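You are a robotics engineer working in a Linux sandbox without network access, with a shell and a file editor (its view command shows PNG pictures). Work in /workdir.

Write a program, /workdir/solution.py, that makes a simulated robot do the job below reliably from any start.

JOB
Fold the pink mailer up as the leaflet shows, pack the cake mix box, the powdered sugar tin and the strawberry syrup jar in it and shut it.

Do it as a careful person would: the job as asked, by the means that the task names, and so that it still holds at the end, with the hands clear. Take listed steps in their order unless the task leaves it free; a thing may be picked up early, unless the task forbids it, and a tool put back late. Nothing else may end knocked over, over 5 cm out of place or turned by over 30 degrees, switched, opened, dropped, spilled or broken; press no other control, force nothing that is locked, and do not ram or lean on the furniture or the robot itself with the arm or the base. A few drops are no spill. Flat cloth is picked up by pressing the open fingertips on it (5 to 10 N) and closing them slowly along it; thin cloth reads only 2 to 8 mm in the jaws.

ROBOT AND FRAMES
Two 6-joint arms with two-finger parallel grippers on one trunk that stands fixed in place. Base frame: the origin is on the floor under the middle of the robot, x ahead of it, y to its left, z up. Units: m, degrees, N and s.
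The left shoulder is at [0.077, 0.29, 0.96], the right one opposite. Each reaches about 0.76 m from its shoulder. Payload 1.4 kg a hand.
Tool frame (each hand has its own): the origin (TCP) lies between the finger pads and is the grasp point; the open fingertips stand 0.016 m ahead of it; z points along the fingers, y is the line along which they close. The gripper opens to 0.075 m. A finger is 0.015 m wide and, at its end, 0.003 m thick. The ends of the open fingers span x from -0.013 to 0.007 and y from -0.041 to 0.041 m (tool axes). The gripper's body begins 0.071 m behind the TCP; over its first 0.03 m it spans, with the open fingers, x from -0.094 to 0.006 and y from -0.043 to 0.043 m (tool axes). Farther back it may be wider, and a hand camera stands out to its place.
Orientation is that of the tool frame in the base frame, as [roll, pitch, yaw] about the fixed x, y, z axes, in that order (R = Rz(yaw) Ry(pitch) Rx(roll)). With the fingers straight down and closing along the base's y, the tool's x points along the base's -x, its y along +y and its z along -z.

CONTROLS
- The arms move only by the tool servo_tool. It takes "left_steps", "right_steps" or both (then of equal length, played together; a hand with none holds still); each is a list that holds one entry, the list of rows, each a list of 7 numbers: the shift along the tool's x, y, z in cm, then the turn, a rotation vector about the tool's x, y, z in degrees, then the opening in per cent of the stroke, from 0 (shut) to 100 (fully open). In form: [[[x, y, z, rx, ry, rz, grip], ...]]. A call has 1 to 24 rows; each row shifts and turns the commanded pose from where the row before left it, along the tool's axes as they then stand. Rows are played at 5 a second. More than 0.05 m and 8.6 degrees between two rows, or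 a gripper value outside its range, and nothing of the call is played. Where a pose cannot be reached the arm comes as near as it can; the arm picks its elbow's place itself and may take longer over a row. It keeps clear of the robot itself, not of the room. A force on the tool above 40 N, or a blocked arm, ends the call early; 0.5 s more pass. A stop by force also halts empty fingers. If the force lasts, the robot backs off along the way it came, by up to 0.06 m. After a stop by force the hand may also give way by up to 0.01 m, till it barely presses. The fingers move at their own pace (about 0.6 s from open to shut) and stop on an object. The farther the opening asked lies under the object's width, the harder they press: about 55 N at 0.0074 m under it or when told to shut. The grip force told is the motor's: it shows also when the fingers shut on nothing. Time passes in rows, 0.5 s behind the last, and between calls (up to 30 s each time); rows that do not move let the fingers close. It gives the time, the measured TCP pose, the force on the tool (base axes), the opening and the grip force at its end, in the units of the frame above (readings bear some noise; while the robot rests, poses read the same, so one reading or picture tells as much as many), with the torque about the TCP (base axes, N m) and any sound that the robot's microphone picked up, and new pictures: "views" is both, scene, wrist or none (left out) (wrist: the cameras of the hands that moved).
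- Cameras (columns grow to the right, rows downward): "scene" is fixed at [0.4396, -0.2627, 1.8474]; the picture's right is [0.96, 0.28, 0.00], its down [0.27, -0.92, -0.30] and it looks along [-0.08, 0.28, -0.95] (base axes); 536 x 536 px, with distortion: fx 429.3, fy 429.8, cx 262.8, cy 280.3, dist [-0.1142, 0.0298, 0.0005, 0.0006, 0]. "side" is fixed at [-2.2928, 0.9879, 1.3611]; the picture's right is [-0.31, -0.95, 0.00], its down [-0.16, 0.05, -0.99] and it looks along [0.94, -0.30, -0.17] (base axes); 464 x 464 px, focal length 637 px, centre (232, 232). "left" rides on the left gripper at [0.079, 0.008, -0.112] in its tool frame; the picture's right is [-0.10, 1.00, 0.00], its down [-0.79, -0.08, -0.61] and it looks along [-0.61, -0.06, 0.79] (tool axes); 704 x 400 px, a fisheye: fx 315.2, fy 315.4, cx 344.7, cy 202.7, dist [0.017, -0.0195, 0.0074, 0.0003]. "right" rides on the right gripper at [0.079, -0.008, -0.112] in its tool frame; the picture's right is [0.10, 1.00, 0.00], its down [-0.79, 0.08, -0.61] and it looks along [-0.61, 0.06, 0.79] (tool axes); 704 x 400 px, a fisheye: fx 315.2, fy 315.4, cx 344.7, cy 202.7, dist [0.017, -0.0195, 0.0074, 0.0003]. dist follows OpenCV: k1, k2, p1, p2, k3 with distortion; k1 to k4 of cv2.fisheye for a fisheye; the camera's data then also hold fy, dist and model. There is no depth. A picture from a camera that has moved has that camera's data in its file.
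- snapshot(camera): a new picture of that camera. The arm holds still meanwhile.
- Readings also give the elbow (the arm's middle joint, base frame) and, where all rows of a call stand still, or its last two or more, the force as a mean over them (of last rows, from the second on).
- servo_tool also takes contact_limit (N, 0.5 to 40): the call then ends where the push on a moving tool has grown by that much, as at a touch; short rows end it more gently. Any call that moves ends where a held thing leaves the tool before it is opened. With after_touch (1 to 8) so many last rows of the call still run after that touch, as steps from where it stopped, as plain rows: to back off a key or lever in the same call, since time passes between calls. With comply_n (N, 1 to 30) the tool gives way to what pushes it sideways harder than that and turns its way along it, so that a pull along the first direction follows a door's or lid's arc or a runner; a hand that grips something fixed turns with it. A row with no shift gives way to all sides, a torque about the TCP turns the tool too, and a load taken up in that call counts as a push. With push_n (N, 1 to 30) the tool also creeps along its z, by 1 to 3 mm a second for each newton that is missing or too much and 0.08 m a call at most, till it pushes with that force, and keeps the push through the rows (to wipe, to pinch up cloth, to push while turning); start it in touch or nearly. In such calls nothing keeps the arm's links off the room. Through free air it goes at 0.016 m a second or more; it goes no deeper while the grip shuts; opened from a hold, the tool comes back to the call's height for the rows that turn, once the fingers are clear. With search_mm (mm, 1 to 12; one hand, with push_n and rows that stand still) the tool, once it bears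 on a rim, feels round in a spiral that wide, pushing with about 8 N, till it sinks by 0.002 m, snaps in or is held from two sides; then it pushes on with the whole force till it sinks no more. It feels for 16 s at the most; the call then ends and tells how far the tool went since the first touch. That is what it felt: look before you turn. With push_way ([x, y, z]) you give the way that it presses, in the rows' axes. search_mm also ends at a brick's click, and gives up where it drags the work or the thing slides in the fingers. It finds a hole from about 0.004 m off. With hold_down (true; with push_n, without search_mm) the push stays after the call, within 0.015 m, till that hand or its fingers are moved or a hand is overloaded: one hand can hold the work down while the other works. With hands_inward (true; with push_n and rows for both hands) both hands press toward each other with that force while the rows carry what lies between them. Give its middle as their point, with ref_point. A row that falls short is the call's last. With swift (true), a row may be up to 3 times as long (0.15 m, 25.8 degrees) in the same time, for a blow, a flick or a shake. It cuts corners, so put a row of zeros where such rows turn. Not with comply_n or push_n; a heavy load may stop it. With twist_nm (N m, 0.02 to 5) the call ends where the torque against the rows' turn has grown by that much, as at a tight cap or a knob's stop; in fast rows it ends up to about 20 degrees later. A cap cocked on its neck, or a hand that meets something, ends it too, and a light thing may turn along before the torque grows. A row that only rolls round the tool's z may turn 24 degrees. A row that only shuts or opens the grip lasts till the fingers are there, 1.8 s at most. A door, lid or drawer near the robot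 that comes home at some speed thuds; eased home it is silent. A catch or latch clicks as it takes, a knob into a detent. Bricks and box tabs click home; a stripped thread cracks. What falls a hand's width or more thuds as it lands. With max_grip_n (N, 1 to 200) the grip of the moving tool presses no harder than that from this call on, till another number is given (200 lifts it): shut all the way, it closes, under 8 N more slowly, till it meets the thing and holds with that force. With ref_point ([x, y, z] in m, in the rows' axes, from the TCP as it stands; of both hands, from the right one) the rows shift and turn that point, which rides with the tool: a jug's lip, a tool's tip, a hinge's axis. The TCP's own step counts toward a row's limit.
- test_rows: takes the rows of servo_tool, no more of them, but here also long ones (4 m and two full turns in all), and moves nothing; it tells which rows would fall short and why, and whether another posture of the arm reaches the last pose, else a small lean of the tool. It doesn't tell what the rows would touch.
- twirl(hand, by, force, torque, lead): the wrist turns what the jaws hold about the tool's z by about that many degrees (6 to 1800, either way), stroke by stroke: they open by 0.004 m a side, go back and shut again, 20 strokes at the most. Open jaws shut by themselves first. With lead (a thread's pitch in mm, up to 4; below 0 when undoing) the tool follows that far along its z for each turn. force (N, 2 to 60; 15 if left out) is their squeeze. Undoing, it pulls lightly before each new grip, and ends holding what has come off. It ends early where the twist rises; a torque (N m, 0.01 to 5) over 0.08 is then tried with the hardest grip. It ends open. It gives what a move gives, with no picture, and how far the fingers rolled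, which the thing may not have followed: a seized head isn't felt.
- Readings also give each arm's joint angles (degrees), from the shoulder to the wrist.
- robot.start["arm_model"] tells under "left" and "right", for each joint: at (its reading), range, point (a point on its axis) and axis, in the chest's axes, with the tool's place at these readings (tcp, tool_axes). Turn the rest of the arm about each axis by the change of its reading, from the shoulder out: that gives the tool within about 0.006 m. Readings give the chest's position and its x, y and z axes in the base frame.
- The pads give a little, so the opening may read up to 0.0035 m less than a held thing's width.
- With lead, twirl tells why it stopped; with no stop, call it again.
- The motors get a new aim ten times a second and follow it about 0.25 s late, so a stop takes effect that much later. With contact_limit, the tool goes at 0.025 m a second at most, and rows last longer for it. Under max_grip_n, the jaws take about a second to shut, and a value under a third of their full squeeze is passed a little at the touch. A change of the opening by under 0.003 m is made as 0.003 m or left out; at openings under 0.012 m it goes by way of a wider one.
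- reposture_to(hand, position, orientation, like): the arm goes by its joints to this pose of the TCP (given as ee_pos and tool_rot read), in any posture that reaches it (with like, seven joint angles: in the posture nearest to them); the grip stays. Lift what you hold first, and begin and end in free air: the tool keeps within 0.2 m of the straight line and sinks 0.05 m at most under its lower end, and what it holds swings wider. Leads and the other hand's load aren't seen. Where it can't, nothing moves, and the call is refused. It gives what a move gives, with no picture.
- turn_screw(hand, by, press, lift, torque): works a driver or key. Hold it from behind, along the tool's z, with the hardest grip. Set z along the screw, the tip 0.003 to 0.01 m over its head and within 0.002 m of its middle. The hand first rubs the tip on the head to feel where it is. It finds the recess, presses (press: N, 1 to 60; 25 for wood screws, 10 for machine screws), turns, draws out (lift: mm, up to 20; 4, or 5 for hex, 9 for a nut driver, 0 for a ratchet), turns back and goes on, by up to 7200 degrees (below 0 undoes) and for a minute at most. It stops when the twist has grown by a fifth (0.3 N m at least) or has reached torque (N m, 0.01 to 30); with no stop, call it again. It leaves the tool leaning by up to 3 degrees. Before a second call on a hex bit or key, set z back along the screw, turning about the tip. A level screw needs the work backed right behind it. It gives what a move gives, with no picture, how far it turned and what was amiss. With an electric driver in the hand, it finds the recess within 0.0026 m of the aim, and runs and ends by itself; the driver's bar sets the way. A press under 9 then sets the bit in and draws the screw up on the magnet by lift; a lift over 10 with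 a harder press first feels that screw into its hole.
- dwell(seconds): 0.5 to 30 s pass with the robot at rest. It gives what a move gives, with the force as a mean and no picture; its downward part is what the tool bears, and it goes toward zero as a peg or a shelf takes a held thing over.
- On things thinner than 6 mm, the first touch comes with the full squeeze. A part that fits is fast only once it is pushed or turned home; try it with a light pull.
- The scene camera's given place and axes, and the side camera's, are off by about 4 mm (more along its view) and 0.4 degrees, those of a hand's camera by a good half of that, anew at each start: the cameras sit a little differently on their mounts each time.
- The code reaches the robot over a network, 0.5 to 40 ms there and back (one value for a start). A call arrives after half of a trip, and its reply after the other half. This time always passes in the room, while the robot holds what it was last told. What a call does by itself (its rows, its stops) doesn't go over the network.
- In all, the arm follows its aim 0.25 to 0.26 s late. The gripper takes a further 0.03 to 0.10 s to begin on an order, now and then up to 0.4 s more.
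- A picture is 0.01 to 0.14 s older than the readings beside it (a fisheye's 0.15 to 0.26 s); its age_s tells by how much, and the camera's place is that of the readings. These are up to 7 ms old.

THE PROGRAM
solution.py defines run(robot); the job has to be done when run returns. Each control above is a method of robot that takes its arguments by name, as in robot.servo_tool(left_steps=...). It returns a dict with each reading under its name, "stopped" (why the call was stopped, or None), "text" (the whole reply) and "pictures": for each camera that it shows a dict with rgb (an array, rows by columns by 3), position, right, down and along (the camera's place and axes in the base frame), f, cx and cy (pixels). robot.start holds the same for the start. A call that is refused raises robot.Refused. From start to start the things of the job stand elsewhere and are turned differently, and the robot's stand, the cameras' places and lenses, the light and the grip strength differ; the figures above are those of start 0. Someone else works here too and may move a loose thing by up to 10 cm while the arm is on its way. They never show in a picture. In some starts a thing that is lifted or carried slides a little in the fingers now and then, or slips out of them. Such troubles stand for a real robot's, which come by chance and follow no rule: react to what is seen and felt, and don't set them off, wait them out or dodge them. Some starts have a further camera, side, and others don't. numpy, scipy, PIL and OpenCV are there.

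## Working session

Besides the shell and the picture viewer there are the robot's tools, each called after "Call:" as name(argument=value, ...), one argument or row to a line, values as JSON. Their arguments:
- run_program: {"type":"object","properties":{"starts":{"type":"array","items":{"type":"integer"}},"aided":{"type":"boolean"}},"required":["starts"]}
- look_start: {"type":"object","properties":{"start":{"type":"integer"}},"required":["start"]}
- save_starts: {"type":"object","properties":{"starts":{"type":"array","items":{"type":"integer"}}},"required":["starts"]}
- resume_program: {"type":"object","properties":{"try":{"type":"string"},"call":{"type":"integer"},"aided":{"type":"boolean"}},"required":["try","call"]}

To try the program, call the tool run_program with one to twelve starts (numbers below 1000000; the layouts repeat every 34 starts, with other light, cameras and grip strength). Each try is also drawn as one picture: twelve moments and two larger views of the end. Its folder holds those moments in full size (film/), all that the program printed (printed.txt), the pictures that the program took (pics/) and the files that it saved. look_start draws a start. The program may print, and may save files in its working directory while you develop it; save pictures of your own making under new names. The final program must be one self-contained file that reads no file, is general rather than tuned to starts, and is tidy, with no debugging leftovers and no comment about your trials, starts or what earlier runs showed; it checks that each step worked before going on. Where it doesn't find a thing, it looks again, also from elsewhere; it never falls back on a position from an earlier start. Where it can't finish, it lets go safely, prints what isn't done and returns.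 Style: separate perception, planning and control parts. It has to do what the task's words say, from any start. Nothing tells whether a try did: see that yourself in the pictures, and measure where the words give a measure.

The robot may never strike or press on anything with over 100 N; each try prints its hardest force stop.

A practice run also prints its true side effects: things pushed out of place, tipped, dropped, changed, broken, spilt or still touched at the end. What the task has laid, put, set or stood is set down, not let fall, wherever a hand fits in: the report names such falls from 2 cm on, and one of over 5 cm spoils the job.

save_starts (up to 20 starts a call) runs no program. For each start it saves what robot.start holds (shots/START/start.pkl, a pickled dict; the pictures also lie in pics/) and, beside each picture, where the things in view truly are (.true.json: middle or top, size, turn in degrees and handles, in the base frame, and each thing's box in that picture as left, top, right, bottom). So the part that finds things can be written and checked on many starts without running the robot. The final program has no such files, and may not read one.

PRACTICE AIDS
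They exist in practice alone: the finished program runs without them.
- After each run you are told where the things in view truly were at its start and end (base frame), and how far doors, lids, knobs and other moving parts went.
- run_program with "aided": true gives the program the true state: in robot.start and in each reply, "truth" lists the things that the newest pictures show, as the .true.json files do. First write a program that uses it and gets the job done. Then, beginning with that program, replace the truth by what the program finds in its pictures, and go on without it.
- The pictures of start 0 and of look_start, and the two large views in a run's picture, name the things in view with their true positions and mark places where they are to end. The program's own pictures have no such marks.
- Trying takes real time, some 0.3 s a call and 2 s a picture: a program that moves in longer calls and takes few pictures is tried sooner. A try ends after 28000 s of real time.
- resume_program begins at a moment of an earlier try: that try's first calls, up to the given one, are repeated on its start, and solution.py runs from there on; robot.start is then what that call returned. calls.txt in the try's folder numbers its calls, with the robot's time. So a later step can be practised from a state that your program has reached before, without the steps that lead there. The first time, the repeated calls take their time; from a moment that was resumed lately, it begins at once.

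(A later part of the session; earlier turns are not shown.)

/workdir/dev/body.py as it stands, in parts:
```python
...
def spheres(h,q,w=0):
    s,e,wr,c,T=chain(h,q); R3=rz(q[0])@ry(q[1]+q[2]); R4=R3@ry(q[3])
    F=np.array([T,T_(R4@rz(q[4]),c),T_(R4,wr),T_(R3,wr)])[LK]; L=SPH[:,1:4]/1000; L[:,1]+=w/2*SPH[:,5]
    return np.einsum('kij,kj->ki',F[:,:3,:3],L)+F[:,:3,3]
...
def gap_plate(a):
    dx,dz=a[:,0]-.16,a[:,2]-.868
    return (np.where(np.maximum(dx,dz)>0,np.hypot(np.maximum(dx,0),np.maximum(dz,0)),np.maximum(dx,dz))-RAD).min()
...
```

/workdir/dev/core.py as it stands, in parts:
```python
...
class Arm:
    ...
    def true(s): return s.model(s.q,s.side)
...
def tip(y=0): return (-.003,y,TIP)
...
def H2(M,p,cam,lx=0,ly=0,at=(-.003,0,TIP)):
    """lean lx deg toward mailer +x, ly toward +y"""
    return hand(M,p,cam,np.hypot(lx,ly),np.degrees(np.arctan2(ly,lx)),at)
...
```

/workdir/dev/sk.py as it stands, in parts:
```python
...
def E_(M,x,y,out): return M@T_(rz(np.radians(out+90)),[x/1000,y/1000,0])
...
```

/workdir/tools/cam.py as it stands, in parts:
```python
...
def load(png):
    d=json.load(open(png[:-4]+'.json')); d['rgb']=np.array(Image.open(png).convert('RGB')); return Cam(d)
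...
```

```bash
cd /workdir; cat dev/kin.py; cat dev/core.py
```

```text
import numpy as np
from scipy.spatial.transform import Rotation as Rot
def rx(a): c,s=np.cos(a),np.sin(a); return np.array([[1,0,0],[0,c,-s],[0,s,c]])
def ry(a): c,s=np.cos(a),np.sin(a); return np.array([[c,0,s],[0,1,0],[-s,0,c]])
def rz(a): c,s=np.cos(a),np.sin(a); return np.array([[c,-s,0],[s,c,0],[0,0,1]])
def rv(v): return Rot.from_rotvec(v).as_matrix()
def logR(R): return Rot.from_matrix(R).as_rotvec()
def T_(R=None,p=(0,0,0)):
    T=np.eye(4); T[:3,3]=p
    if R is not None: T[:3,:3]=R
    return T
def inv(T): return T_(T[:3,:3].T,-T[:3,:3].T@T[:3,3])
def ap(T,P): return np.asarray(P,float)@T[:3,:3].T+T[:3,3]
TOOL=np.array([[0,0,1.],[0,1,0],[-1,0,0]])
TCPW=np.array([0.044,0,0.1663])
SIDE={'left':1,'right':-1}
UP,FORE,FA,WR=0.264,np.hypot(.245,.06),np.arctan2(.06,.245),0.074
def q_of(h,r):
    a=np.radians(r); s=SIDE[h]
    return np.array([-s*a[0],a[1],a[3]-np.pi/2,a[4],s*(a[5]-np.pi/2),-s*a[6]])
def reading_of(h,q):
    s=SIDE[h]; d=np.degrees(q)
    return [-s*d[0],d[1],0,d[2]+90,d[3],s*d[4]+90,-s*d[5]]
LO=np.radians([-148,-88,-88,-88,-88,-118]);HI=np.radians([148,118,85,88,88,118])
def chain(h,q):
    b=np.array([0.06,0.3*SIDE[h],0.96]); R=rz(q[0]); s=b+R@[0.02,0,0]
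    R=R@ry(q[1]); e=s+R@[0,0,UP]; R=R@ry(q[2]); w=e+R@[.245,0,.06]
    R=R@ry(q[3]); c=w+R@[WR,0,0]; R=R@rz(q[4])@rx(q[5])@TOOL
    return s,e,w,c,T_(R,c+R@TCPW)
def fk(h,q): return chain(h,q)[-1]
def ik(h,T):
    R=T[:3,:3]; c=T[:3,3]-R@TCPW-[0.06,0.3*SIDE[h],0.96]
    q0=np.arctan2(c[1],c[0]); M=rz(-q0)@R@TOOL.T
    q4=np.arcsin(np.clip(M[1,0],-1,1)); pit=np.arctan2(-M[2,0],M[0,0]); q5=np.arctan2(-M[1,2],M[1,1])
    x=np.hypot(c[0],c[1])-0.02-WR*np.cos(pit); z=c[2]+WR*np.sin(pit); d=np.hypot(x,z)
    ce=(d*d-UP*UP-FORE*FORE)/(2*UP*FORE)
    be=np.arccos(np.clip(ce,-1,1))
    q1=np.arctan2(x,z)-np.arctan2(FORE*np.sin(be),UP+FORE*np.cos(be)); q2=be-np.pi/2+FA
    q=np.array([q0,q1,q2,pit-q1-q2,q4,q5])
    return q, min((q-LO).min(),(HI-q).min(),(UP+FORE-d)*6)
def jac(h,q):
    T=fk(h,q); J=np.zeros((6,6))
    for j in range(6):
        d=q.copy(); d[j]+=1e-5; U=fk(h,d); J[:3,j]=(U[:3,3]-T[:3,3])/1e-5; J[3:,j]=logR(U[:3,:3]@T[:3,:3].T)/1e-5
    return J
def pose_of(r,h): return T_(Rot.from_euler('xyz',r[h+'_tool_rot'],degrees=True).as_matrix(),r[h+'_ee_pos'])
DOWN=np.diag([-1.,1,-1])
def lerp(A,B,t): return T_(A[:3,:3]@rv(logR(A[:3,:3].T@B[:3,:3])*t),A[:3,3]*(1-t)+B[:3,3]*t)
def dist(A,B): return np.linalg.norm(A[:3,3]-B[:3,3]),np.linalg.norm(logR(A[:3,:3].T@B[:3,:3]))
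def row(A,B,g):
    D=inv(A)@B; return [float(v) for v in np.r_[D[:3,3]*100,np.degrees(logR(D[:3,:3])),g]]
import sys,pickle,time,os; sys.path[:0]=['/workdir/dev','/workdir/tools']
from flat import *
from body import *
from PIL import Image
np.set_printoptions(precision=1,suppress=True,linewidth=190)
H=('left','right'); DEAD=np.radians([.37,1.2,.8,.8,.9,.72]); LASH=np.radians([.2,.12,.07,.08,.15,.04]); TIP=0.016
KP=np.array([80,80,80,10,10,10.])
BIAS=np.radians([0,-.18,-.22,0,0,0])
def dead(h,q,W):
    s,e,w,c,T=chain(h,q); r=lambda p:(p-s)[:2]@[np.cos(q[0]),np.sin(q[0])]
    g=9.8*(1.25*r(e)+.97*r(w)+.4*r(c)+.7*r(ap(T,[-.04,0,-.1])))
    if W.any(): g-=(jac(h,q).T@W)[1]
    return np.radians([.39,.53+.097*abs(g),.88,.78,.87,.8])
class Arm:
    def __init__(s,h,r):
        s.h=h; s.cmd=pose_of(r,h); s.x=np.zeros(15); s.dir=np.zeros(6); s.g=100.; s.W=np.zeros(6); s.views=[]; s.read(r); s.goal=s.true(); s.X=None
    def read(s,r):
        s.q=ik(s.h,pose_of(r,s.h))[0]; s.F=np.array(r[s.h+'_force']); s.w=r[s.h+'_gripper_width']; s.gf=r[s.h+'_grip_force']
        s.side=np.clip((ik(s.h,s.cmd)[0]-s.q)/DEAD*1.5,-1,1)
    def model(s,q,side,x=None):
        x=s.x if x is None else x
        return T_(None,x[6:9])@fk(s.h,q+x[:6]-LASH*side)
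    def true(s): return s.model(s.q,s.side)
    def q_for(s,T):
        q,m=ik(s.h,T_(None,-s.x[6:9])@T); return q-s.x[:6],m
    def mount(s,x=None):
        x=s.x if x is None else x
        return s.X@T_(rv(x[12:15]),x[9:12])
    def cam(s,r):
        c=Cam(r['pictures'][s.h])
        if s.X is None: s.X=inv(pose_of(r,s.h))@camT(c)
        setT(c,s.true()@s.mount()); return c
    def solve(s):
        pr=np.r_[[.06]*6,[.02]*3,[.002]*3,[.004]*3]
        def f(x):
            r=[]
            for q,side,T in s.views:
                U=s.model(q,side,x)@s.mount(x); D=inv(U)@T; k=np.array([0,0,.15])
                r+=[(ap(D,k)-k)/.001,logR(D[:3,:3])/.003]
            return np.r_[np.concatenate(r),x/pr]
        o=least_squares(f,s.x,loss='soft_l1',x_scale=pr); s.x=o.x
        return np.sqrt((o.fun[:-15].reshape(-1,6)**2).mean(0))
class Rig:
    def __init__(s,robot,run=None):
        sys.stdout=open('log.txt','w',buffering=1); s.robot=robot; s.r=robot.start; s.a={h:Arm(h,s.r) for h in H}; s.truth={}; s.n=0; s.log=[]
        for h in H:
            if h in s.r['pictures']: s.a[h].cam(s.r)
        s.note(s.r)
        if run:
            import glob
            f=min(glob.glob('/workdir/runs/%s_*/st_*.pkl'%run),key=lambda f:abs(float(f.split('st_')[-1][:-4])-s.r['t']))
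            print('resume',s.r['t'],f[-13:],s.r['left_ee_pos'],s.r['right_ee_pos']); s.restore(f); s.snap()
    def key(s): return 'st_%.1f.pkl'%s.r['t']
    def note(s,r):
        s.fresh={t['name'].replace('pink mailer ',''):t for t in (r.get('truth') or [])}
        s.truth.update(s.fresh)
    def M(s):
        p,th=mailer_pose({'pink mailer '+k:v for k,v in s.fresh.items() if 'outer' in k or k in('front wall','back wall')}); return T_(rz(th),[*p,.74])
    def angles(s): return ' '.join('%s=%.0f'%(''.join(w[0] for w in k.split()),t['now']) for k,t in sorted(s.fresh.items()) if 'now' in t and abs(t['now'])>.6)+''.join(' M%s %d t%d'%(t['centre'],t['yaw'],t['tilt']) for k,t in s.fresh.items() if k=='pink mailer')
    def move(s,paths,step=.03,hold=0,**k):
        """paths: hand -> list of poses or (pose, grip); equal lengths"""
        P={}
        for h,p in paths.items():
            a=s.a[h]; p=p if isinstance(p,list) else [p]; o=[(a.goal,a.g,a.W)]
            for w in p:
                w=w if isinstance(w,tuple) else (w,)
                o.append((w[0],w[1] if len(w)>1 and w[1] is not None else o[-1][1],w[2] if len(w)>2 else np.zeros(6)))
            P[h]=o
        N=max(len(p) for p in P.values())
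        for p in P.values(): p+=[p[-1]]*(N-len(p))
        seq={h:[] for h in P}
        for i in range(N-1):
            n=max(1,int(np.ceil(max(max(np.linalg.norm(p[i][2]-p[i+1][2])/2.5,dist(p[i][0],p[i+1][0])[0]/step,dist(p[i][0],p[i+1][0])[1]/min(step*5,.11)) for p in P.values())-1e-6)))
            for h,p in P.items(): seq[h]+=[(lerp(p[i][0],p[i+1][0],(j+1)/n),p[i][1]+(p[i+1][1]-p[i][1])*(j+1)/n,p[i][2]+(p[i+1][2]-p[i][2])*(j+1)/n) for j in range(n)]
        rows={}; n=len(seq[h])
        for i in range(n):
            S=[spheres(h,s.a[h].q_for(seq[h][i][0])[0],seq[h][i][1]*.00075) if h in seq else spheres(h,s.a[h].q,s.a[h].w) for h in H]
            gp=[gap_arms(*S)]+[gap_plate(x) for x in S]
            if min(gp)<-.004: print('  gap',i,n,np.array(gp)*1000); break
        for h,sq in seq.items():
            a=s.a[h]; qp=a.q_for(a.goal)[0]; rows[h]=[]; worst=9
            for T,g,W in sq:
                q,m=a.q_for(T); worst=min(worst,m); a.dir=np.clip(a.dir+(q-qp)/np.radians(.15),-1,1); qp=q
                C=fk(h,np.clip(q+a.dir*(dead(h,q,W)+LASH)+BIAS+(jac(h,q).T@W/KP if W.any() else 0),LO,HI)); d,t=dist(a.cmd,C); f=max(d/.049,t/.149)
                if f>1: C=lerp(a.cmd,C,1/f)
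                rows[h].append(row(a.cmd,C,g)); a.cmd=C; a.goal=T; a.g=g; a.W=W
            if worst<-.03: raise Exception(('unreachable',h,round(worst,2),np.degrees(q)))
            rows[h]+=[[0]*6+[a.g]]*hold
        n=len(rows[h])
        for i in range(0,n,24):
            kk=dict(k)
            if i+24<n: kk.pop('views',None)
            r=s.robot.servo_tool(**{h+'_steps':[rows[h][i:i+24]] for h in rows},**kk); s.n+=1
            bad=r['stopped'] or 'short' in r['text']
            if bad:
                print('!!',r['t'],r['stopped'],[l[-75:] for l in r['text'].split('\n') if 'short' in l])
                for h in rows: s.a[h].cmd=pose_of(r,h)
            for a in s.a.values(): a.read(r)
            for l in r['text'].split('\n'):
                if 'sound' in l or 'heard' in l or 'click' in l: print('   ',l)
            if bad:
                for h in rows: s.a[h].goal=s.a[h].true(); s.a[h].dir[:]=0; s.a[h].W=np.zeros(6)
                break
        s.r=r; s.note(r); s.save(s.key())
        s.log.append((r['t'],{h:(ik(h,a.cmd)[0],a.q.copy(),a.dir.copy(),a.F,h in paths) for h,a in s.a.items()},hold)); pickle.dump(s.log,open('jl.pkl','wb'))
        return r
    def snap(s,cam='scene'):
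        r=s.robot.snapshot(camera=cam); s.n+=1; s.note(r); return r
    def calibrate(s,M):
        rng=np.random.default_rng(2)
        for it,(x,y,z,yaw,pit,rol) in enumerate([(.36,.16,.87,.5,0,0),(.45,.13,.83,.1,-.3,.1),(.42,.2,.8,1.1,-.2,-.2),(.33,.13,.81,1.2,-.1,.3),(.3,.2,.86,.1,-.5,0),(.42,.17,.85,-.3,0.1,.3)]):
            s.move({h:(T_(rz(-SIDE[h]*yaw)@ry(pit)@rx(-SIDE[h]*rol)@DOWN,[x,M[1,3]*.5+SIDE[h]*y,z]),0) for h in H},step=.04,hold=3,views='wrist')
            for a in s.a.values():
                c=a.cam(s.r); T,g,res,_=fit_cam(c,M)
                if g.sum()>80: a.views.append((a.q.copy(),a.side.copy(),T))
                e=a.solve(); a.goal=a.true()
                if it==5: print(a.h,len(a.views),e,np.degrees(a.x[:6]),a.x[6:12]*1000)
    def save(s,name):
        pickle.dump({h:(a.x,a.cmd,a.dir,a.g,a.goal,a.X,a.views,a.W) for h,a in s.a.items()},open(name,'wb'))
    def restore(s,name):
        for h,v in pickle.load(open(name,'rb')).items():
            a=s.a[h]; a.x,a.cmd,a.dir,a.g,a.goal,a.X,a.views=v[:7]; a.W=v[7] if len(v)>7 else np.zeros(6); a.read(s.r)
def hand(M,p,cam,tilt=0,lean=0,at=(0,0,TIP)):
    """tool pose with tool point `at` at mailer point p (mm); cam: heading (deg) of tool +x; top leans by tilt (deg) toward heading lean"""
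    R=rv(np.radians(tilt)*np.array([-np.sin(np.radians(lean)),np.cos(np.radians(lean)),0]))@rz(np.radians(cam+180))@DOWN
    return M@T_(R,np.array(p)/1000-R@np.array(at))

def push(M,T,F,at=(0,0,TIP),g=None):
    F=M[:3,:3]@np.array(F,float); return (T,g,np.r_[F,np.cross(T[:3,:3]@np.array(at),F)])

def tip(y=0): return (-.003,y,TIP)
FA_,FB_=tip(.0375),tip(-.0375)
def rep(g,M,tag,**at):
    o=''
    for h,p in at.items():
        a=g.a['left' if h=='L' else 'right']; o+=' %s%s F%s w%.1f'%(h,ap(inv(M)@a.true(),p)*1000,a.F@M[:3,:3],a.w*1000)
    print('%.1f c%d'%(g.r['t'],g.n),tag,o,'|',g.angles())
def H2(M,p,cam,lx=0,ly=0,at=(-.003,0,TIP)):
    """lean lx deg toward mailer +x, ly toward +y"""
    return hand(M,p,cam,np.hypot(lx,ly),np.degrees(np.arctan2(ly,lx)),at)
def chk(TL,wl,TR,wr):
    (ql,ml),(qr,mr)=ik('left',TL),ik('right',TR); a,b=spheres('left',ql,wl/1000),spheres('right',qr,wr/1000)
    return 'mL%.0f mR%.0f arms%.0f plate%.0f,%.0f'%(np.degrees(ml),np.degrees(mr),gap_arms(a,b)*1000,gap_plate(a)*1000,gap_plate(b)*1000)
```

```bash
cd /workdir; cat dev/body.py; cat dev/sk.py; cat dev/flat.py; cat tools/cam.py
```

```text
from kin import *
# link (0 tool,1 link5,2 link4,3 forearm), x,y,z,r (mm), finger side
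SPH=np.array([[0,92,0,-122,16,0],[0,36,0,-115,13,0],[0,-42,0,-135,30,0],[0,-59,45,-95,14,0],[0,-59,-45,-95,14,0]]+[[0,x,s*y,z,r,s] for s in(1,-1) for x,y,z,r in[(-4,4,4,8),(-12,12,-24,10),(-11,24,-62,14),(-93,22,-61,13)]]+
 [[1,0,0,0,38,0],[2,10,0,0,54,0],[2,71,0,66,41,0],[3,-50,0,-8,40,0],[3,-100,0,-10,33,0],[3,-160,0,-10,34,0],[3,-245,0,-60,45,0]],float)
RAD=SPH[:,4]/1000; LK=SPH[:,0].astype(int)
def spheres(h,q,w=0):
    s,e,wr,c,T=chain(h,q); R3=rz(q[0])@ry(q[1]+q[2]); R4=R3@ry(q[3])
    F=np.array([T,T_(R4@rz(q[4]),c),T_(R4,wr),T_(R3,wr)])[LK]; L=SPH[:,1:4]/1000; L[:,1]+=w/2*SPH[:,5]
    return np.einsum('kij,kj->ki',F[:,:3,:3],L)+F[:,:3,3]
def gap_arms(a,b): return (np.linalg.norm(a[:,None]-b,axis=-1)-RAD[:,None]-RAD).min()
def gap_plate(a):
    dx,dz=a[:,0]-.16,a[:,2]-.868
    return (np.where(np.maximum(dx,dz)>0,np.hypot(np.maximum(dx,0),np.maximum(dz,0)),np.maximum(dx,dz))-RAD).min()
# mailer: name -> parent, point on hinge, outward direction, outline (flat, mm)
def mirror(P): return [(-x,y) for x,y in P[::-1]]
def sym(P): return P+mirror(P)
PAN={'base':(None,None,None,[(108,-66.5),(108,66.5),(-108,66.5),(-108,-66.5)]),
 'fw':('base',(0,-66.5),(0,-1),[(0,-128.5),(7,-131),(11,-139.2),(105,-139.2),(105,-66.5),(-105,-66.5),(-105,-139.2),(-11,-139.2),(-7,-131)]),
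 'bw':('base',(0,66.5),(0,1),sym([(105,66.5),(105,139.4)])),
 'l':('bw',(0,139.4),(0,1),sym([(97,139.4),(97,269.5)])),
 'f':('l',(0,269.5),(0,1),sym([(92,269.5),(92,320),(88,330),(78,336)]))}
for s,n in((1,'r'),(-1,'l')):
    m=(lambda P:P) if s>0 else mirror
    PAN[n+'fe']=('fw',(s*105,0),(s,0),m([(105,-137.5),(141,-135.5),(167,-121),(167,-74),(164,-70),(105,-70)]))
    PAN[n+'be']=('bw',(s*105,0),(s,0),m([(105,70),(164,70),(167,74),(167,121),(141,135.5),(105,137.5)]))
    PAN[n+'ow']=('base',(s*108.2,0),(s,0),m([(108.2,-66.8),(181.3,-66.8),(181.3,66.8),(108.2,66.8)]))
    PAN[n+'wt']=(n+'ow',(s*181.3,0),(s,0),m([(181.3,-66.8),(188,-63),(188,63),(181.3,66.8)]))
    PAN[n+'iw']=(n+'wt',(s*188,0),(s,0),m([(188,-63),(259,-60),(259,-46),(262,-44),(262,-24),(259,-22),(259,22),(262,24),(262,44),(259,46),(259,60),(188,63)]))
    PAN[n+'lw']=('l',(s*97,0),(s,0),m([(97,141),(117,149),(133,159.5),(146,174),(161,197),(161,240),(97,262)]))
def frames(ang):
    F={}
    for n,(par,p,d,_) in PAN.items():
        if par is None: F[n]=np.eye(4); continue
        R=rv(np.radians(ang.get(n,0))*np.array([d[1],-d[0],0.])); p=np.array([*p,1.5])/1000
        F[n]=F[par]@T_(R,p-R@p)
    return F
import cv2
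from scipy.spatial import cKDTree
def _grid(P,step=3):
    P=np.array(P,np.float32); lo,hi=P.min(0),P.max(0)
    G=[(x,y) for x in np.linspace(lo[0],hi[0],int((hi[0]-lo[0])/step)+2) for y in np.linspace(lo[1],hi[1],int((hi[1]-lo[1])/step)+2) if cv2.pointPolygonTest(P,(float(x),float(y)),True)>-.01]
    return np.c_[np.array(G),np.full(len(G),1.5)]/1000
GRID={n:_grid(v[3]) for n,v in PAN.items()}
def hand_pts(w):
    P=[]
    for z in np.arange(16,-61,-3.):
        x0=np.interp(-z,[-16,38,50],[-9,-57,-90]); t=np.interp(-z,[-16,0,20,42,58],[3,7,14,28,33])
        for x in np.linspace(x0,3,max(3,int((3-x0)/4))):
            for y in np.linspace(0,t,max(2,int(t/5))): P+=[(x,w/2+y,z),(x,-w/2-y,z)]
    Y=max(55,w/2+35)
    P+=[(x,y,z) for x in np.linspace(-94,5,20) for y in np.linspace(-Y,Y,24) for z in(-62,-75,-88) if z>-70 or abs(y)<56 or x in(-94,5)]
    return np.array(P)/1000
def gap_card(h,Tm,M,w,ang,skip=(),near=.0):
    """Tm tool pose in base frame; returns gap (mm) and panel; tip zone within `near` ignored"""
    F=frames(ang); S=ap(inv(M),spheres(h,ik(h,Tm)[0],w/1000)); big=np.r_[0,1,2,np.arange(13,len(S))]
    Q=hand_pts(w); Q=ap(inv(M)@Tm,Q[Q[:,2]<.0161-near]); best=(min(Q[:,2].min()+(near==0)*1,(S[big,2]-RAD[big]).min()),'table')
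    for n in PAN:
        if n in skip: continue
        t=cKDTree(ap(F[n],GRID[n])); d=min(t.query(Q)[0].min(),(t.query(S[big])[0]-RAD[big]).min())-.0015
        best=min(best,(d,n))
    return '%s%.0f'%(best[1],best[0]*1000)
from core import *
OTHER={'left':'right','right':'left'}
def E_(M,x,y,out): return M@T_(rz(np.radians(out+90)),[x/1000,y/1000,0])
def pinch_lift(g,h,E,L,c,lx,top,margin=7,S=12,P=20):
    """E: origin on hinge, panel toward -y, length L"""
    a=g.a[h]; s=1 if c==0 else -1; w=min(75,L+margin+4); A=tip(-s*w/2000); y=w-L-margin
    Q=lambda z,t: H2(E,(0,y,z),c,lx,t,A); z0=3+6*abs(np.sin(np.radians(lx)))
    g.move({h:[(Q(50,-2),w/.75),Q(16,-2)]},hold=1); rep(g,E,'above',**{h[0].upper():tip(s*w/2000)})
    g.move({h:[Q(z0,-2),push(E,Q(z0,-2),(0,0,-P*.6),tip(-s*.008)),push(E,Q(z0,-2),(0,0,-P),tip(-s*w/3000))]},step=.006)
    a.g=0; g.move({h:[push(E,Q(z0,-2),(0,0,-P),tip(-s*w/3000))]},hold=2,max_grip_n=S); w=a.w*1000; A=tip(-s*w/2000); rep(g,E,'shut',**{h[0].upper():A})
    y=ap(inv(E)@a.true(),A)[1]*1000; T0=Q(z0,-2); Rt=lambda t:E@T_(None,[0,y/1000,.003])@T_(rx(-np.radians(t)))@T_(None,[0,-y/1000,-.003])@inv(E)@T0
    g.move({h:[push(E,Rt(t),(0,0,-np.interp(t,[20,60],[P,P*.6])),tip(-s*(w/2000+.008))) for t in np.linspace(5,top,4)]},step=.012); rep(g,E,'top',**{h[0].upper():A})
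    g.move({h:[push(E,Rt(top*.45),(0,0,-P*.6),A)]},step=.02)
    a.g=100; g.move({h:[push(E,Rt(top*.45),(0,0,-5),A)]},max_grip_n=200)
    T=Rt(top*.3); T[2,3]+=.05; g.move({h:[T]},step=.02); rep(g,E,'up')
def fold_path(E,L,c,lx,a0,a1,M0,f=1):
    s=1 if c==0 else -1; o=[]
    for a in np.r_[np.arange(a0,a1,13*np.sign(a1-a0)),a1]:
        t=np.interp(a,[10,60,120,160],[15,15,5,0]); w=np.interp(a,[10,60,90],[45,35,24]); r=L-np.interp(a,[10,60,90],[1,10,15]); b=np.radians(a-np.interp(a,[10,25,60,90],[5,8,4,1.5]))
        cs,sn=np.cos(np.radians(a)),np.sin(np.radians(a)); F=M0/L*1000*f; fr=np.interp(a,[10,50,80],[1.2,.8,0])*F; ft=np.interp(a,[a0,a0+12],[0,.85])*F if a1>a0 else 0; B=tip(s*w/2000)
        o.append(push(E,H2(E,(0,-r*np.cos(b),1.5+r*np.sin(b)),c,lx,-t,B),(0,fr*cs+ft*sn,-fr*sn+ft*cs),B,w/.75))
    return o
import sys; sys.path[:0]=['/workdir/dev','/workdir/tools']
from kin import *
from cam import Cam,load,truth,mailer_pose
import cv2
from scipy.optimize import least_squares
HALF=[(0,-128.5),(7,-131),(11,-139.2),(105,-139.2),(105,-137.5),(141,-135.5),(167,-121),(167,-74),(164,-70),(168,-66.8),(181,-66.8),(188,-63),(259,-60),(259,-46),(262,-44),(262,-24),(259,-22),(259,22),(262,24),(262,44),(259,46),(259,60),(188,63),(181,66.8),(168,66.8),(164,70),(167,74),(167,121),(141,135.5),(105,137.5),(100,141),(117,149),(133,159.5),(146,174),(161,197),(161,240),(98,262),(97,269.5),(92,270),(92,320),(88,330),(78,336),(0,336)]
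OUT=np.array(HALF+[(-x,y) for x,y in HALF[::-1][1:-1]])/1000
def samples(step=.005):
    P=[];D=[]
    for a,b in zip(OUT,np.roll(OUT,-1,0)):
        L=np.linalg.norm(b-a)
        if L<.008: continue
        n=max(1,int(L/step))
        for t in (np.arange(n)+.5)/n: P.append(a+(b-a)*t); D.append((b-a)/L)
    return np.array(P),np.array(D)
SP,SD=samples()
def pinkness(rgb):
    f=cv2.GaussianBlur(rgb.astype(np.float32),(0,0),.7)+6
    return np.log(f[...,0]/f[...,1]),f.max(2)
def camT(c): return T_(c.R,c.p)
def setT(c,T): c.R=T[:3,:3]; c.p=T[:3,3]
def fit_cam(c,M,verbose=False):
    pk,val=pinkness(c.rgb); T0=camT(c)
    lo=np.median(pk[(val>90)&(pk<.1)]); hi=np.median(pk[(val>90)&(pk>lo+.14)&(pk<lo+.45)])
    s=np.clip((pk-lo)/(hi-lo),0,1).astype(np.float32); ok=cv2.erode((val>62).astype(np.uint8),np.ones((5,5))).astype(np.float32)
    P=ap(M,np.c_[SP,np.full(len(SP),.0015)]); P2=ap(M,np.c_[SP+1e-3*SD[:,::-1]*[1,-1],np.full(len(SP),.0015)]); P3=ap(M,np.c_[SP+1e-3*SD,np.full(len(SP),.0015)])
    x=np.zeros(6)
    def at(x): setT(c,T0@T_(rv(x[3:]),x[:3])); return c.proj(P)
    for it,W in enumerate([45,45,35,25,18,12,8,5,4,4]):
        u=at(x); t=c.proj(P3)-u; n=t[:,::-1]*[1,-1]; n/=np.linalg.norm(n,axis=1,keepdims=True); n*=np.sign(((c.proj(P2)-u)*n).sum(1))[:,None]
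        o=np.arange(-W-3,W+3.1,.5); G=(u[:,None]+n[:,None]*o[None,:,None]).astype(np.float32)
        S=cv2.remap(s,G[...,0],G[...,1],cv2.INTER_LINEAR); K=cv2.remap(ok,G[...,0],G[...,1],cv2.INTER_LINEAR)
        g=sum(S[:,6-k:S.shape[1]-6-k]-S[:,6+k:S.shape[1]-6+k] for k in (1,2,3,4,6))/5*(np.minimum(K[:,:-12],K[:,12:])>.9); oo=o[6:-6]
        b=(g*(1-.3*np.abs(oo)/W)).argmax(1); good=g[np.arange(len(g)),b]>.4
        tgt=u+n*oo[b][:,None]
        f=lambda x: np.r_[((at(x)-tgt)*n).sum(1)[good]/max(W/6,.7),x[:3]/.01,x[3:]/.06]
        x=least_squares(f,x,loss='cauchy',x_scale=[.001]*3+[.005]*3,max_nfev=8).x
    res=((at(x)-tgt)*n).sum(1)
    return camT(c),good&(np.abs(res)<2.5),res,tgt
def draw(c,M,im=None):
    im=c.rgb.copy() if im is None else im
    for p in c.proj(ap(M,np.c_[SP,np.full(len(SP),.0015)])): cv2.circle(im,(int(p[0]*8),int(p[1]*8)),6,(0,255,0),-1,cv2.LINE_AA,3)
    return im
import numpy as np, json, cv2, pickle, glob
from PIL import Image
class Cam:
    def __init__(s,d):
        s.p=np.array(d['position'],float); R=np.array([d['right'],d['down'],d['along']],float).T
        u,_,vt=np.linalg.svd(R); s.R=u@vt
        s.fx=d['f']; s.fy=d.get('fy',d['f']); s.cx=d['cx']; s.cy=d['cy']; s.dist=np.array(d.get('dist',[0]*5),float); s.fish=d.get('model')=='fisheye'
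        s.rgb=d.get('rgb')
    def proj(s,P):
        Q=(np.asarray(P,float)-s.p)@s.R
        if s.fish:
            r=np.hypot(Q[...,0],Q[...,1])+1e-12; t=np.arctan2(r,Q[...,2]); k=s.dist; t2=t*t
            d=t*(1+t2*(k[0]+t2*(k[1]+t2*(k[2]+t2*k[3]))))/r
            x=Q[...,0]*d; y=Q[...,1]*d
        else:
            z=np.maximum(Q[...,2],1e-3);a=Q[...,0]/z; b=Q[...,1]/z; r2=a*a+b*b; k=s.dist
            d=1+r2*(k[0]+r2*(k[1]+r2*k[4]))
            x=a*d+2*k[2]*a*b+k[3]*(r2+2*a*a); y=b*d+k[2]*(r2+2*b*b)+2*k[3]*a*b
        return np.stack([s.fx*x+s.cx,s.fy*y+s.cy],-1)
def load(png):
    d=json.load(open(png[:-4]+'.json')); d['rgb']=np.array(Image.open(png).convert('RGB')); return Cam(d)
def truth(s):
    T={}
    for f in glob.glob(f'/workdir/shots/{s}/pics/*.true.json'):
        for t in json.load(open(f))['things']: T[t['name']]=t
    return T
def mailer_pose(T):
    L={'front wall':(0,-66.5),'back wall':(0,66.5),'right outer wall':(108.2,0),'left outer wall':(-108.2,0),'right inner wall':(188,0),'left inner wall':(-188,0),'right wall top':(181.3,0),'left wall top':(-181.3,0),'lid':(0,139.4),'right front ear':(105,-103.8),'left front ear':(-105,-103.8),'right back ear':(105,103.7),'left back ear':(-105,103.7)}
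    A=[];B=[]
    for n,v in L.items():
        if 'pink mailer '+n in T: A.append(np.array(v)/1000);B.append(T['pink mailer '+n]['pivot'][:2])
    A=np.array(A);B=np.array(B);a=A-A.mean(0);b=B-B.mean(0)
    th=np.arctan2((a[:,0]*b[:,1]-a[:,1]*b[:,0]).sum(),(a*b).sum()); R=np.array([[np.cos(th),-np.sin(th)],[np.sin(th),np.cos(th)]])
    return B.mean(0)-R@A.mean(0),th
```

```bash
cd /workdir; ls v pics start0/pics runs/022_start29 runs/022_start29/pics runs/022_start29/film | head -120; cat runs/023_start29/log.txt; cat runs/022_start29/log.txt
```

```text
pics:

runs/022_start29:
calls.txt
film
film.png
jl.pkl
log.txt
pics
printed.txt
solution.py
st_53.2.pkl
st_56.6.pkl
st_59.4.pkl
st_60.5.pkl
st_61.5.pkl
st_63.1.pkl
st_65.4.pkl
st_67.2.pkl
st_69.0.pkl
st_70.5.pkl
st_71.5.pkl
st_73.2.pkl
st_77.0.pkl
st_80.5.pkl

runs/022_start29/film:
00_18s.png
01_25s.png
02_31s.png
03_39s.png
04_44s.png
05_51s.png
06_57s.png
07_63s.png
08_69s.png
09_73s.png
10_80s.png
11_80s.png

runs/022_start29/pics:
033_scene.json
033_scene.png
048_right.json
048_right.png
048_scene.json
048_scene.png
050_left.json
050_left.png
050_scene.json
050_scene.png

start0/pics:
000_left.json
000_left.png
000_right.json
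000_right.png
000_scene.json
000_scene.png
000_side.json
000_side.png

v:
blank.png
leaf.png
m.png
m1.png
m2.png
m3.png
n.png
resume 80.5 9/st_80.5.pkl [0.3917, 0.0056, 0.8604] [0.2805, -0.0501, 0.8497]
86.4 c3 above  R[ -3.3 -70.9  10.7] F[0.1 0.3 0.9] w72.8 | rfe=-8 M[0.377, -0.021, 0.742] -93 t0
94.7 c5 shut  R[-2.2 -1.   4. ] F[-0.8 -0.6 20. ] w63.6 | rfe=-8 M[0.377, -0.023, 0.742] -93 t0
resume 51.2 9/st_51.2.pkl [0.3448, 0.2421, 0.9102] [0.2687, -0.0645, 0.8439]
[ 0.4 -0.   0.7]
56.6 c3 above  L[-26.3  16.5   9.2] F[ 0.2 -0.8  1.3] w0.0 R[  23.1 -153.4   13.1] F[1.  0.5 0.8] w44.7 | fw=9 M[0.371, -0.021, 0.742] -95 t0
59.4 c4 down  L[-26.3  16.1  -1.8] F[ 0.5  2.  16.9] w0.0 R[  22.6 -153.     5.3] F[ 4.2 -4.   5.4] w44.7 | fw=9 M[0.371, -0.021, 0.741] -95 t0
60.5 c5 a9  L[-26.4  16.2  -1.8] F[ 0.8  0.4 17.1] w0.0 R[  19.  -139.1    7.3] F[ 0.9 -7.9  1.5] w45.1 | fw=9 M[0.371, -0.021, 0.741] -95 t0
61.5 c6 a20  L[-27.6  17.   -2. ] F[ 0.2  0.7 16.3] w0.0 R[  19.  -133.2   22.1] F[ 0.9 -6.9 -0.1] w42.9 | fw=22 M[0.372, -0.02, 0.741] -94 t0
63.1 c7 a35  L[-28.1  18.3  -2. ] F[-1.1  2.1 16.8] w0.0 R[  19.6 -124.6   33.9] F[ 0.7 -6.6 -2.3] w40.3 | fw=33 M[0.375, -0.02, 0.741] -94 t0
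65.4 c8 a65  L[-28.4  20.1  -2. ] F[-0.2  1.8 16. ] w0.0 R[  21.4 -104.2   53.5] F[ 0.8 -6.3  0.4] w33.2 | fw=54 M[0.377, -0.02, 0.741] -93 t0
67.2 c9 a95  L[-28.4  20.   -2. ] F[-0.9  1.7 18. ] w0.0 R[ 18.6 -64.8  60.5] F[ 1.3 -4.9  1.5] w25.7 | fw=88 M[0.377, -0.02, 0.741] -93 t0
69.0 c10 a125  L[-28.4  20.   -2. ] F[-0.3  1.8 17.4] w0.0 R[ 17.5 -31.6  50.3] F[ 1.6 -5.8  3.3] w25.5 | fw=125 M[0.377, -0.02, 0.741] -93 t0
70.5 c11 a150  L[-28.4  20.1  -2. ] F[-0.2  2.4 16.4] w0.0 R[ 17.5 -21.7  41.2] F[ 2.3 -5.2 10.1] w25.7 | fw=139 lfe=-8 rfe=-8 M[0.377, -0.02, 0.741] -93 t0
71.5 c12 a160  L[-28.5  20.1  -2.1] F[-1.2  1.8 17.7] w0.0 R[ 17.4 -18.4  38.3] F[ 4.3 -6.  14.2] w25.7 | fw=144 lfe=-18 rfe=-18 M[0.377, -0.02, 0.741] -93 t0
73.2 c13 held  R[ 17.1 -17.5  37. ] F[ 2.7 -4.2 13.1] w25.5 | fw=146 lfe=-24 rfe=-24 M[0.377, -0.02, 0.741] -93 t0
77.0 c14 rel  R[  18.6 -109.   100.4] F[-0.1  0.1 -1.8] w24.4 | fw=80 lfe=-8 rfe=-8 M[0.377, -0.02, 0.741] -93 t0
80.5 c15 free  | fw=80 lfe=-8 rfe=-8 M[0.377, -0.021, 0.742] -93 t0
```

View /workdir/start0/pics/000_scene.png

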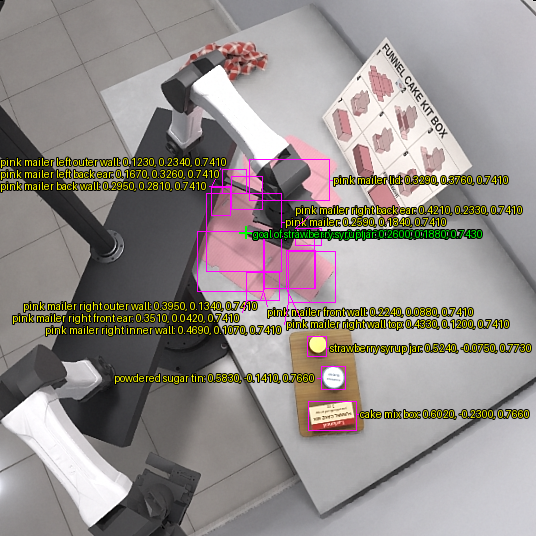

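View /workdir/v/leaf.png

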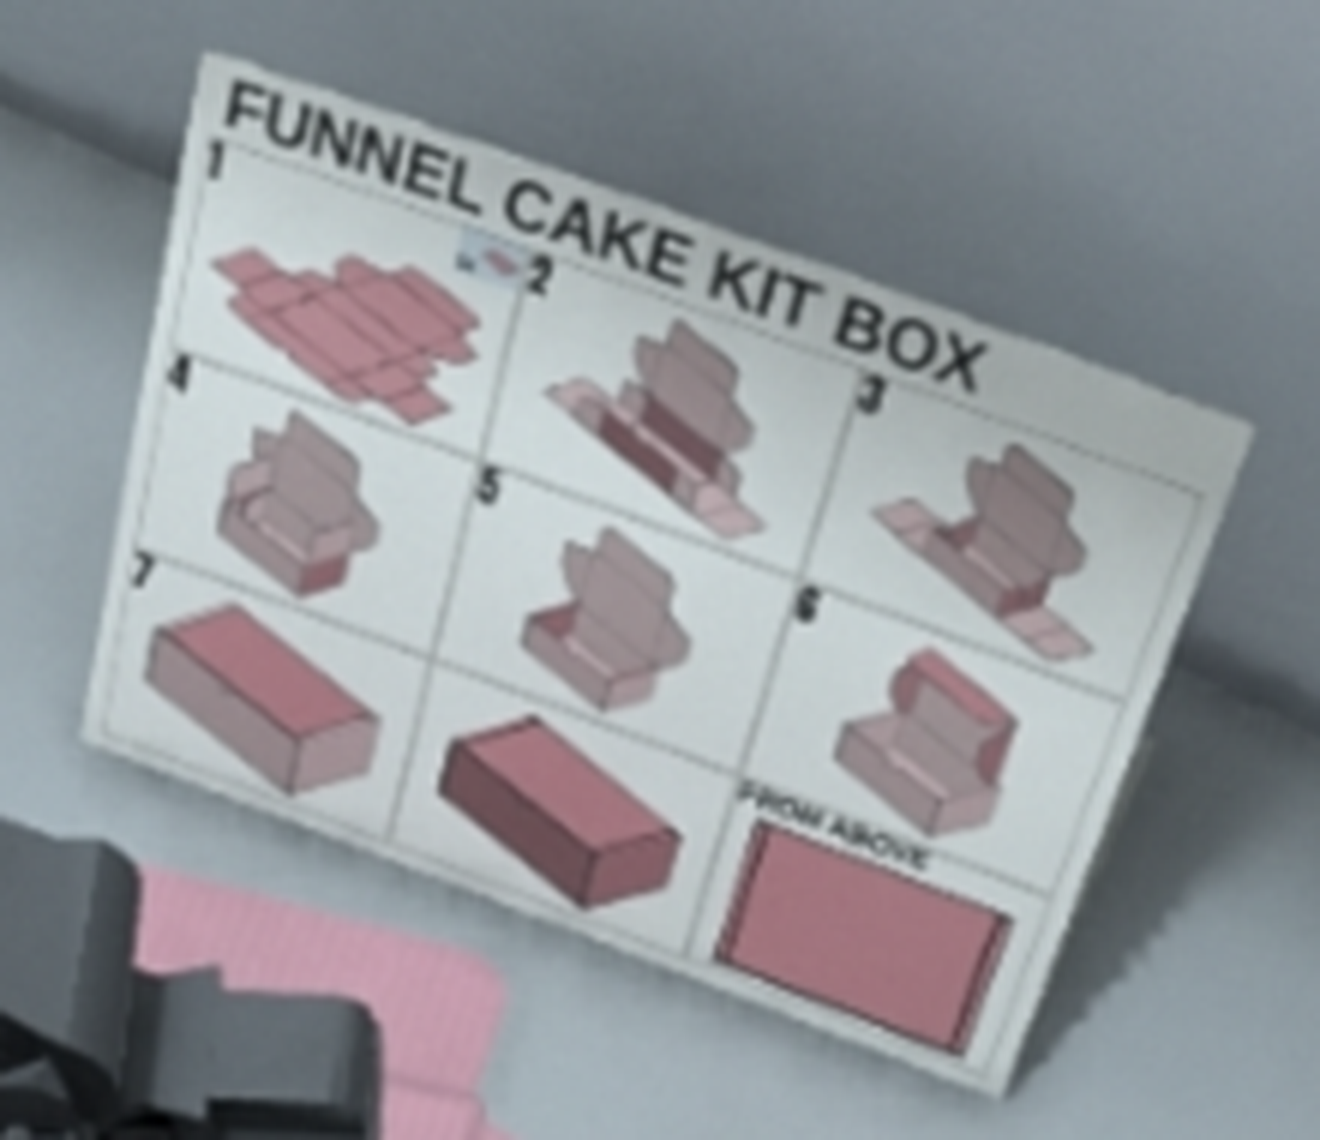

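View /workdir/runs/022_start29/film/11_80s.png

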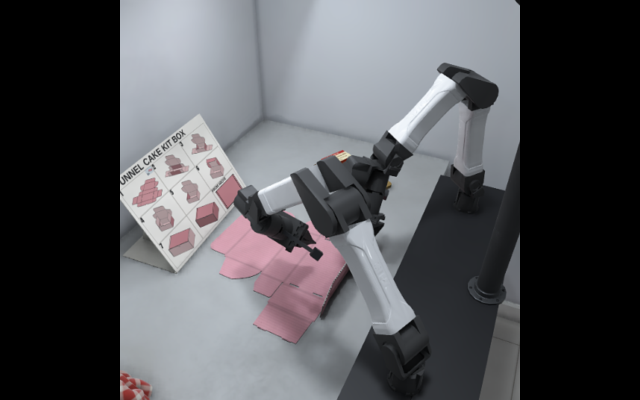

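```bash
cd /workdir; python3 -c "
import json
d=json.load(open('shots/29/pics/000_scene.true.json'))
for t in d['things']: print(t)
" | cut -c1-420; nproc; free -g; python3 -c "import numpy,scipy,cv2;print(numpy.__version__,scipy.__version__,cv2.__version__)"; pip list 2>/dev/null | head -50
```

```text
{'name': 'pink mailer', 'centre': [0.373, -0.021, 0.741], 'size': [0.216, 0.133, 0.003], 'yaw': -95.0, 'tilt': 0, 'foot_top_z': [0.74, 0.743], 'box': [218, 316, 326, 404]}
{'name': 'cake mix box', 'centre': [0.547, -0.507, 0.766], 'size': [0.105, 0.054, 0.028], 'yaw': -116.0, 'tilt': 0, 'foot_top_z': [0.752, 0.78], 'box': [269, 203, 294, 230]}
{'name': 'pink mailer inside', 'top': [0.377, -0.021, 0.743], 'size': [0.172, 0.106], 'yaw': -95.0}
{'name': 'powdered sugar tin', 'centre': [0.475, -0.45, 0.766], 'size': [0.055, 0.055, 0.028], 'yaw': -131.0, 'tilt': 0, 'foot_top_z': [0.752, 0.78]}
{'name': 'strawberry syrup jar', 'centre': [0.388, -0.436, 0.773], 'size': [0.045, 0.045, 0.043], 'yaw': -119.0, 'tilt': 0, 'foot_top_z': [0.752, 0.795]}
{'name': 'pink mailer front wall', 'centre': [0.271, -0.012, 0.741], 'moves': 'turns', 'axis': [0.08, 1.0, 0.0], 'pivot': [0.307, -0.015, 0.741], 'now': 0.0, 'shut_open': [90.0, 0.0], 'box': [278, 338, 353, 419]}
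{'name': 'pink mailer right front ear', 'centre': [0.261, -0.147, 0.741], 'handles': [[0.263, -0.172, 0.741]], 'moves': 'turns', 'axis': [-1.0, 0.08, 0.0], 'pivot': [0.261, -0.117, 0.741], 'now': -0.0, 'shut_open': [90.0, 0.0], 'box': [327, 321, 352, 347]}
{'name': 'pink mailer right outer wall', 'centre': [0.361, -0.166, 0.741], 'moves': 'turns', 'axis': [-1.0, 0.08, 0.0], 'pivot': [0.364, -0.129, 0.741], 'now': 0.0, 'shut_open': [90.0, 0.0], 'box': [272, 298, 341, 337]}
{'name': 'pink mailer left front ear', 'centre': [0.283, 0.122, 0.741], 'handles': [[0.289, 0.146, 0.741]], 'moves': 'turns', 'axis': [1.0, -0.08, 0.0], 'pivot': [0.279, 0.092, 0.741], 'now': -0.0, 'shut_open': [90.0, 0.0], 'box': [265, 404, 311, 438]}
{'name': 'pink mailer right wall top', 'centre': [0.358, -0.205, 0.741], 'moves': 'turns', 'axis': [-1.0, 0.08, 0.0], 'pivot': [0.358, -0.202, 0.741], 'now': 0.0, 'shut_open': [90.0, 0.0], 'box': [289, 297, 340, 316]}
{'name': 'pink mailer left outer wall', 'centre': [0.385, 0.123, 0.741], 'moves': 'turns', 'axis': [1.0, -0.08, 0.0], 'pivot': [0.382, 0.087, 0.741], 'now': 0.0, 'shut_open': [90.0, 0.0], 'box': [197, 379, 278, 431]}
{'name': 'pink mailer back wall', 'centre': [0.476, -0.03, 0.741], 'moves': 'turns', 'axis': [-0.08, -1.0, 0.0], 'pivot': [0.44, -0.027, 0.741], 'now': -0.0, 'shut_open': [90.0, 0.0], 'box': [190, 306, 271, 378]}
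{'name': 'pink mailer right inner wall', 'centre': [0.355, -0.244, 0.741], 'handles': [[0.352, -0.273, 0.741]], 'moves': 'turns', 'axis': [-1.0, 0.08, 0.0], 'pivot': [0.358, -0.208, 0.741], 'now': 0.0, 'shut_open': [90.0, 0.0], 'box': [290, 286, 344, 314]}
{'name': 'pink mailer right back ear', 'centre': [0.463, -0.164, 0.741], 'handles': [[0.457, -0.188, 0.741]], 'moves': 'turns', 'axis': [-1.0, 0.08, 0.0], 'pivot': [0.468, -0.134, 0.741], 'now': 0.0, 'shut_open': [90.0, 0.0], 'box': [244, 294, 283, 316]}
{'name': 'pink mailer left wall top', 'centre': [0.389, 0.163, 0.741], 'moves': 'turns', 'axis': [1.0, -0.08, 0.0], 'pivot': [0.388, 0.16, 0.741], 'now': 0.0, 'shut_open': [90.0, 0.0], 'box': [198, 404, 257, 433]}
{'name': 'pink mailer left back ear', 'centre': [0.486, 0.105, 0.741], 'handles': [[0.484, 0.13, 0.741]], 'moves': 'turns', 'axis': [1.0, -0.08, 0.0], 'pivot': [0.485, 0.075, 0.741], 'now': 0.0, 'shut_open': [90.0, 0.0], 'box': [179, 365, 218, 397]}
2
               total        used        free      shared  buff/cache   available
Mem:               3           0           3           0           0           3
Swap:              0           0           0
2.3.5 1.16.1 4.12.0
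```

```bash
cd /workdir
cat > /tmp/a.py <<'E'
import sys; sys.path.insert(0,'/workdir/dev')
from sk import *
def PF(E,c,lx,t,y=0,z=3,w=0):
    s=1 if c==0 else -1
    T0=H2(E,(0,y,z),c,lx,0,tip(-s*w/2000))
    return E@T_(None,[0,y/1000,z/1000])@T_(rx(-np.radians(t)))@T_(None,[0,-y/1000,-z/1000])@inv(E)@T0
def best(M,x,y,out,top):
    E=E_(M,x,y,out); res=[]
    for h in H:
        b=(-99,)
        for c in (0,180):
            for lx in (0,-10,10,-20,20,-30,30):
                m=9
                for t,w in((0,75),(25,70),(top*.7,0),(top,0)):
                    q,k=ik(h,PF(E,c,lx,t,w=w)); m=min(m,k,gap_plate(spheres(h,q,w/1000))*10+.1)
                b=max(b,(min(np.degrees(m),8)-abs(lx)*.01,c,lx))
        res.append('%s%4.0f c%3d lx%3d'%(h[0],b[0],b[1],b[2]))
    return ' '.join(res)
for p in [(.377,-.021,-93),(.33,0,-90),(.36,.05,-70),(.38,.1,-60),(.38,.1,-45),(.4,.12,-90),(.35,0.1,-20)]:
    M=T_(rz(np.radians(p[2])),[p[0],p[1],.74]); print(p)
    for n,a in dict(fw=(50,-66.5,-90,55),fw2=(-50,-66.5,-90,55),rbe=(105,100,0,55),lbe=(-105,100,180,55),riw=(185,0,0,45),liw=(-185,0,180,45)).items(): print('   ',n,best(M,*a))
E
python3 /tmp/a.py
```

```text
(0.377, -0.021, -93)
    fw l -13 c180 lx-30 r   7 c  0 lx 30
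    fw2 l  -3 c180 lx-30 r   6 c  0 lx 30
    rbe l  -8 c180 lx-30 r   8 c180 lx-30
    lbe l   2 c  0 lx 30 r   0 c  0 lx 30
    riw l  -5 c  0 lx-30 r   8 c180 lx  0
    liw l   8 c  0 lx  0 r   1 c180 lx 30
(0.33, 0, -90)
    fw l  -0 c180 lx-30 r   0 c  0 lx 20
    fw2 l   0 c180 lx-20 r  -0 c  0 lx 30
    rbe l   5 c180 lx-30 r   8 c180 lx-30
    lbe l   8 c  0 lx 30 r   5 c  0 lx 30
    riw l  -2 c  0 lx-20 r   8 c180 lx  0
    liw l   8 c  0 lx  0 r  -2 c180 lx 20
(0.36, 0.05, -70)
    fw l   8 c180 lx-20 r -15 c180 lx 30
    fw2 l   8 c180 lx-10 r -18 c180 lx 30
    rbe l   5 c  0 lx-30 r   8 c180 lx-30
    lbe l   8 c  0 lx 30 r  -5 c  0 lx 30
    riw l  -8 c  0 lx-30 r   8 c180 lx  0
    liw l   8 c  0 lx  0 r  -8 c180 lx 20
(0.38, 0.1, -60)
    fw l   8 c180 lx-20 r -34 c180 lx 30
    fw2 l   8 c180 lx-10 r -30 c180 lx 30
    rbe l   8 c180 lx-30 r  -4 c180 lx-30
    lbe l   8 c  0 lx 30 r -17 c  0 lx 30
    riw l  -6 c  0 lx-30 r   8 c180 lx-10
    liw l   8 c  0 lx  0 r -17 c180 lx 20
(0.38, 0.1, -45)
    fw l   8 c180 lx-10 r -37 c180 lx 30
    fw2 l   8 c180 lx  0 r -35 c180 lx 30
    rbe l   8 c  0 lx-20 r   4 c180 lx-30
    lbe l   7 c180 lx 30 r  -6 c  0 lx 30
    riw l -19 c180 lx-30 r   8 c180 lx-20
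    liw l   8 c  0 lx-10 r -15 c  0 lx 10
(0.4, 0.12, -90)
    fw l   1 c  0 lx-30 r -12 c  0 lx 30
    fw2 l   2 c  0 lx-30 r -27 c  0 lx 30
    rbe l   8 c180 lx-20 r -25 c  0 lx-20
    lbe l   8 c  0 lx 20 r -30 c180 lx 30
    riw l   8 c180 lx-20 r   8 c180 lx-20
    liw l   8 c  0 lx  0 r -44 c180 lx 30
(0.35, 0.1, -20)
    fw l   8 c180 lx  0 r -32 c  0 lx-30
    fw2 l   8 c180 lx  0 r -35 c  0 lx-30
    rbe l   8 c180 lx  0 r  -7 c180 lx-30
    lbe l   0 c180 lx  0 r   6 c  0 lx 30
    riw l -10 c  0 lx 30 r   4 c180 lx-30
    liw l -34 c  0 lx-20 r -36 c  0 lx  0
```

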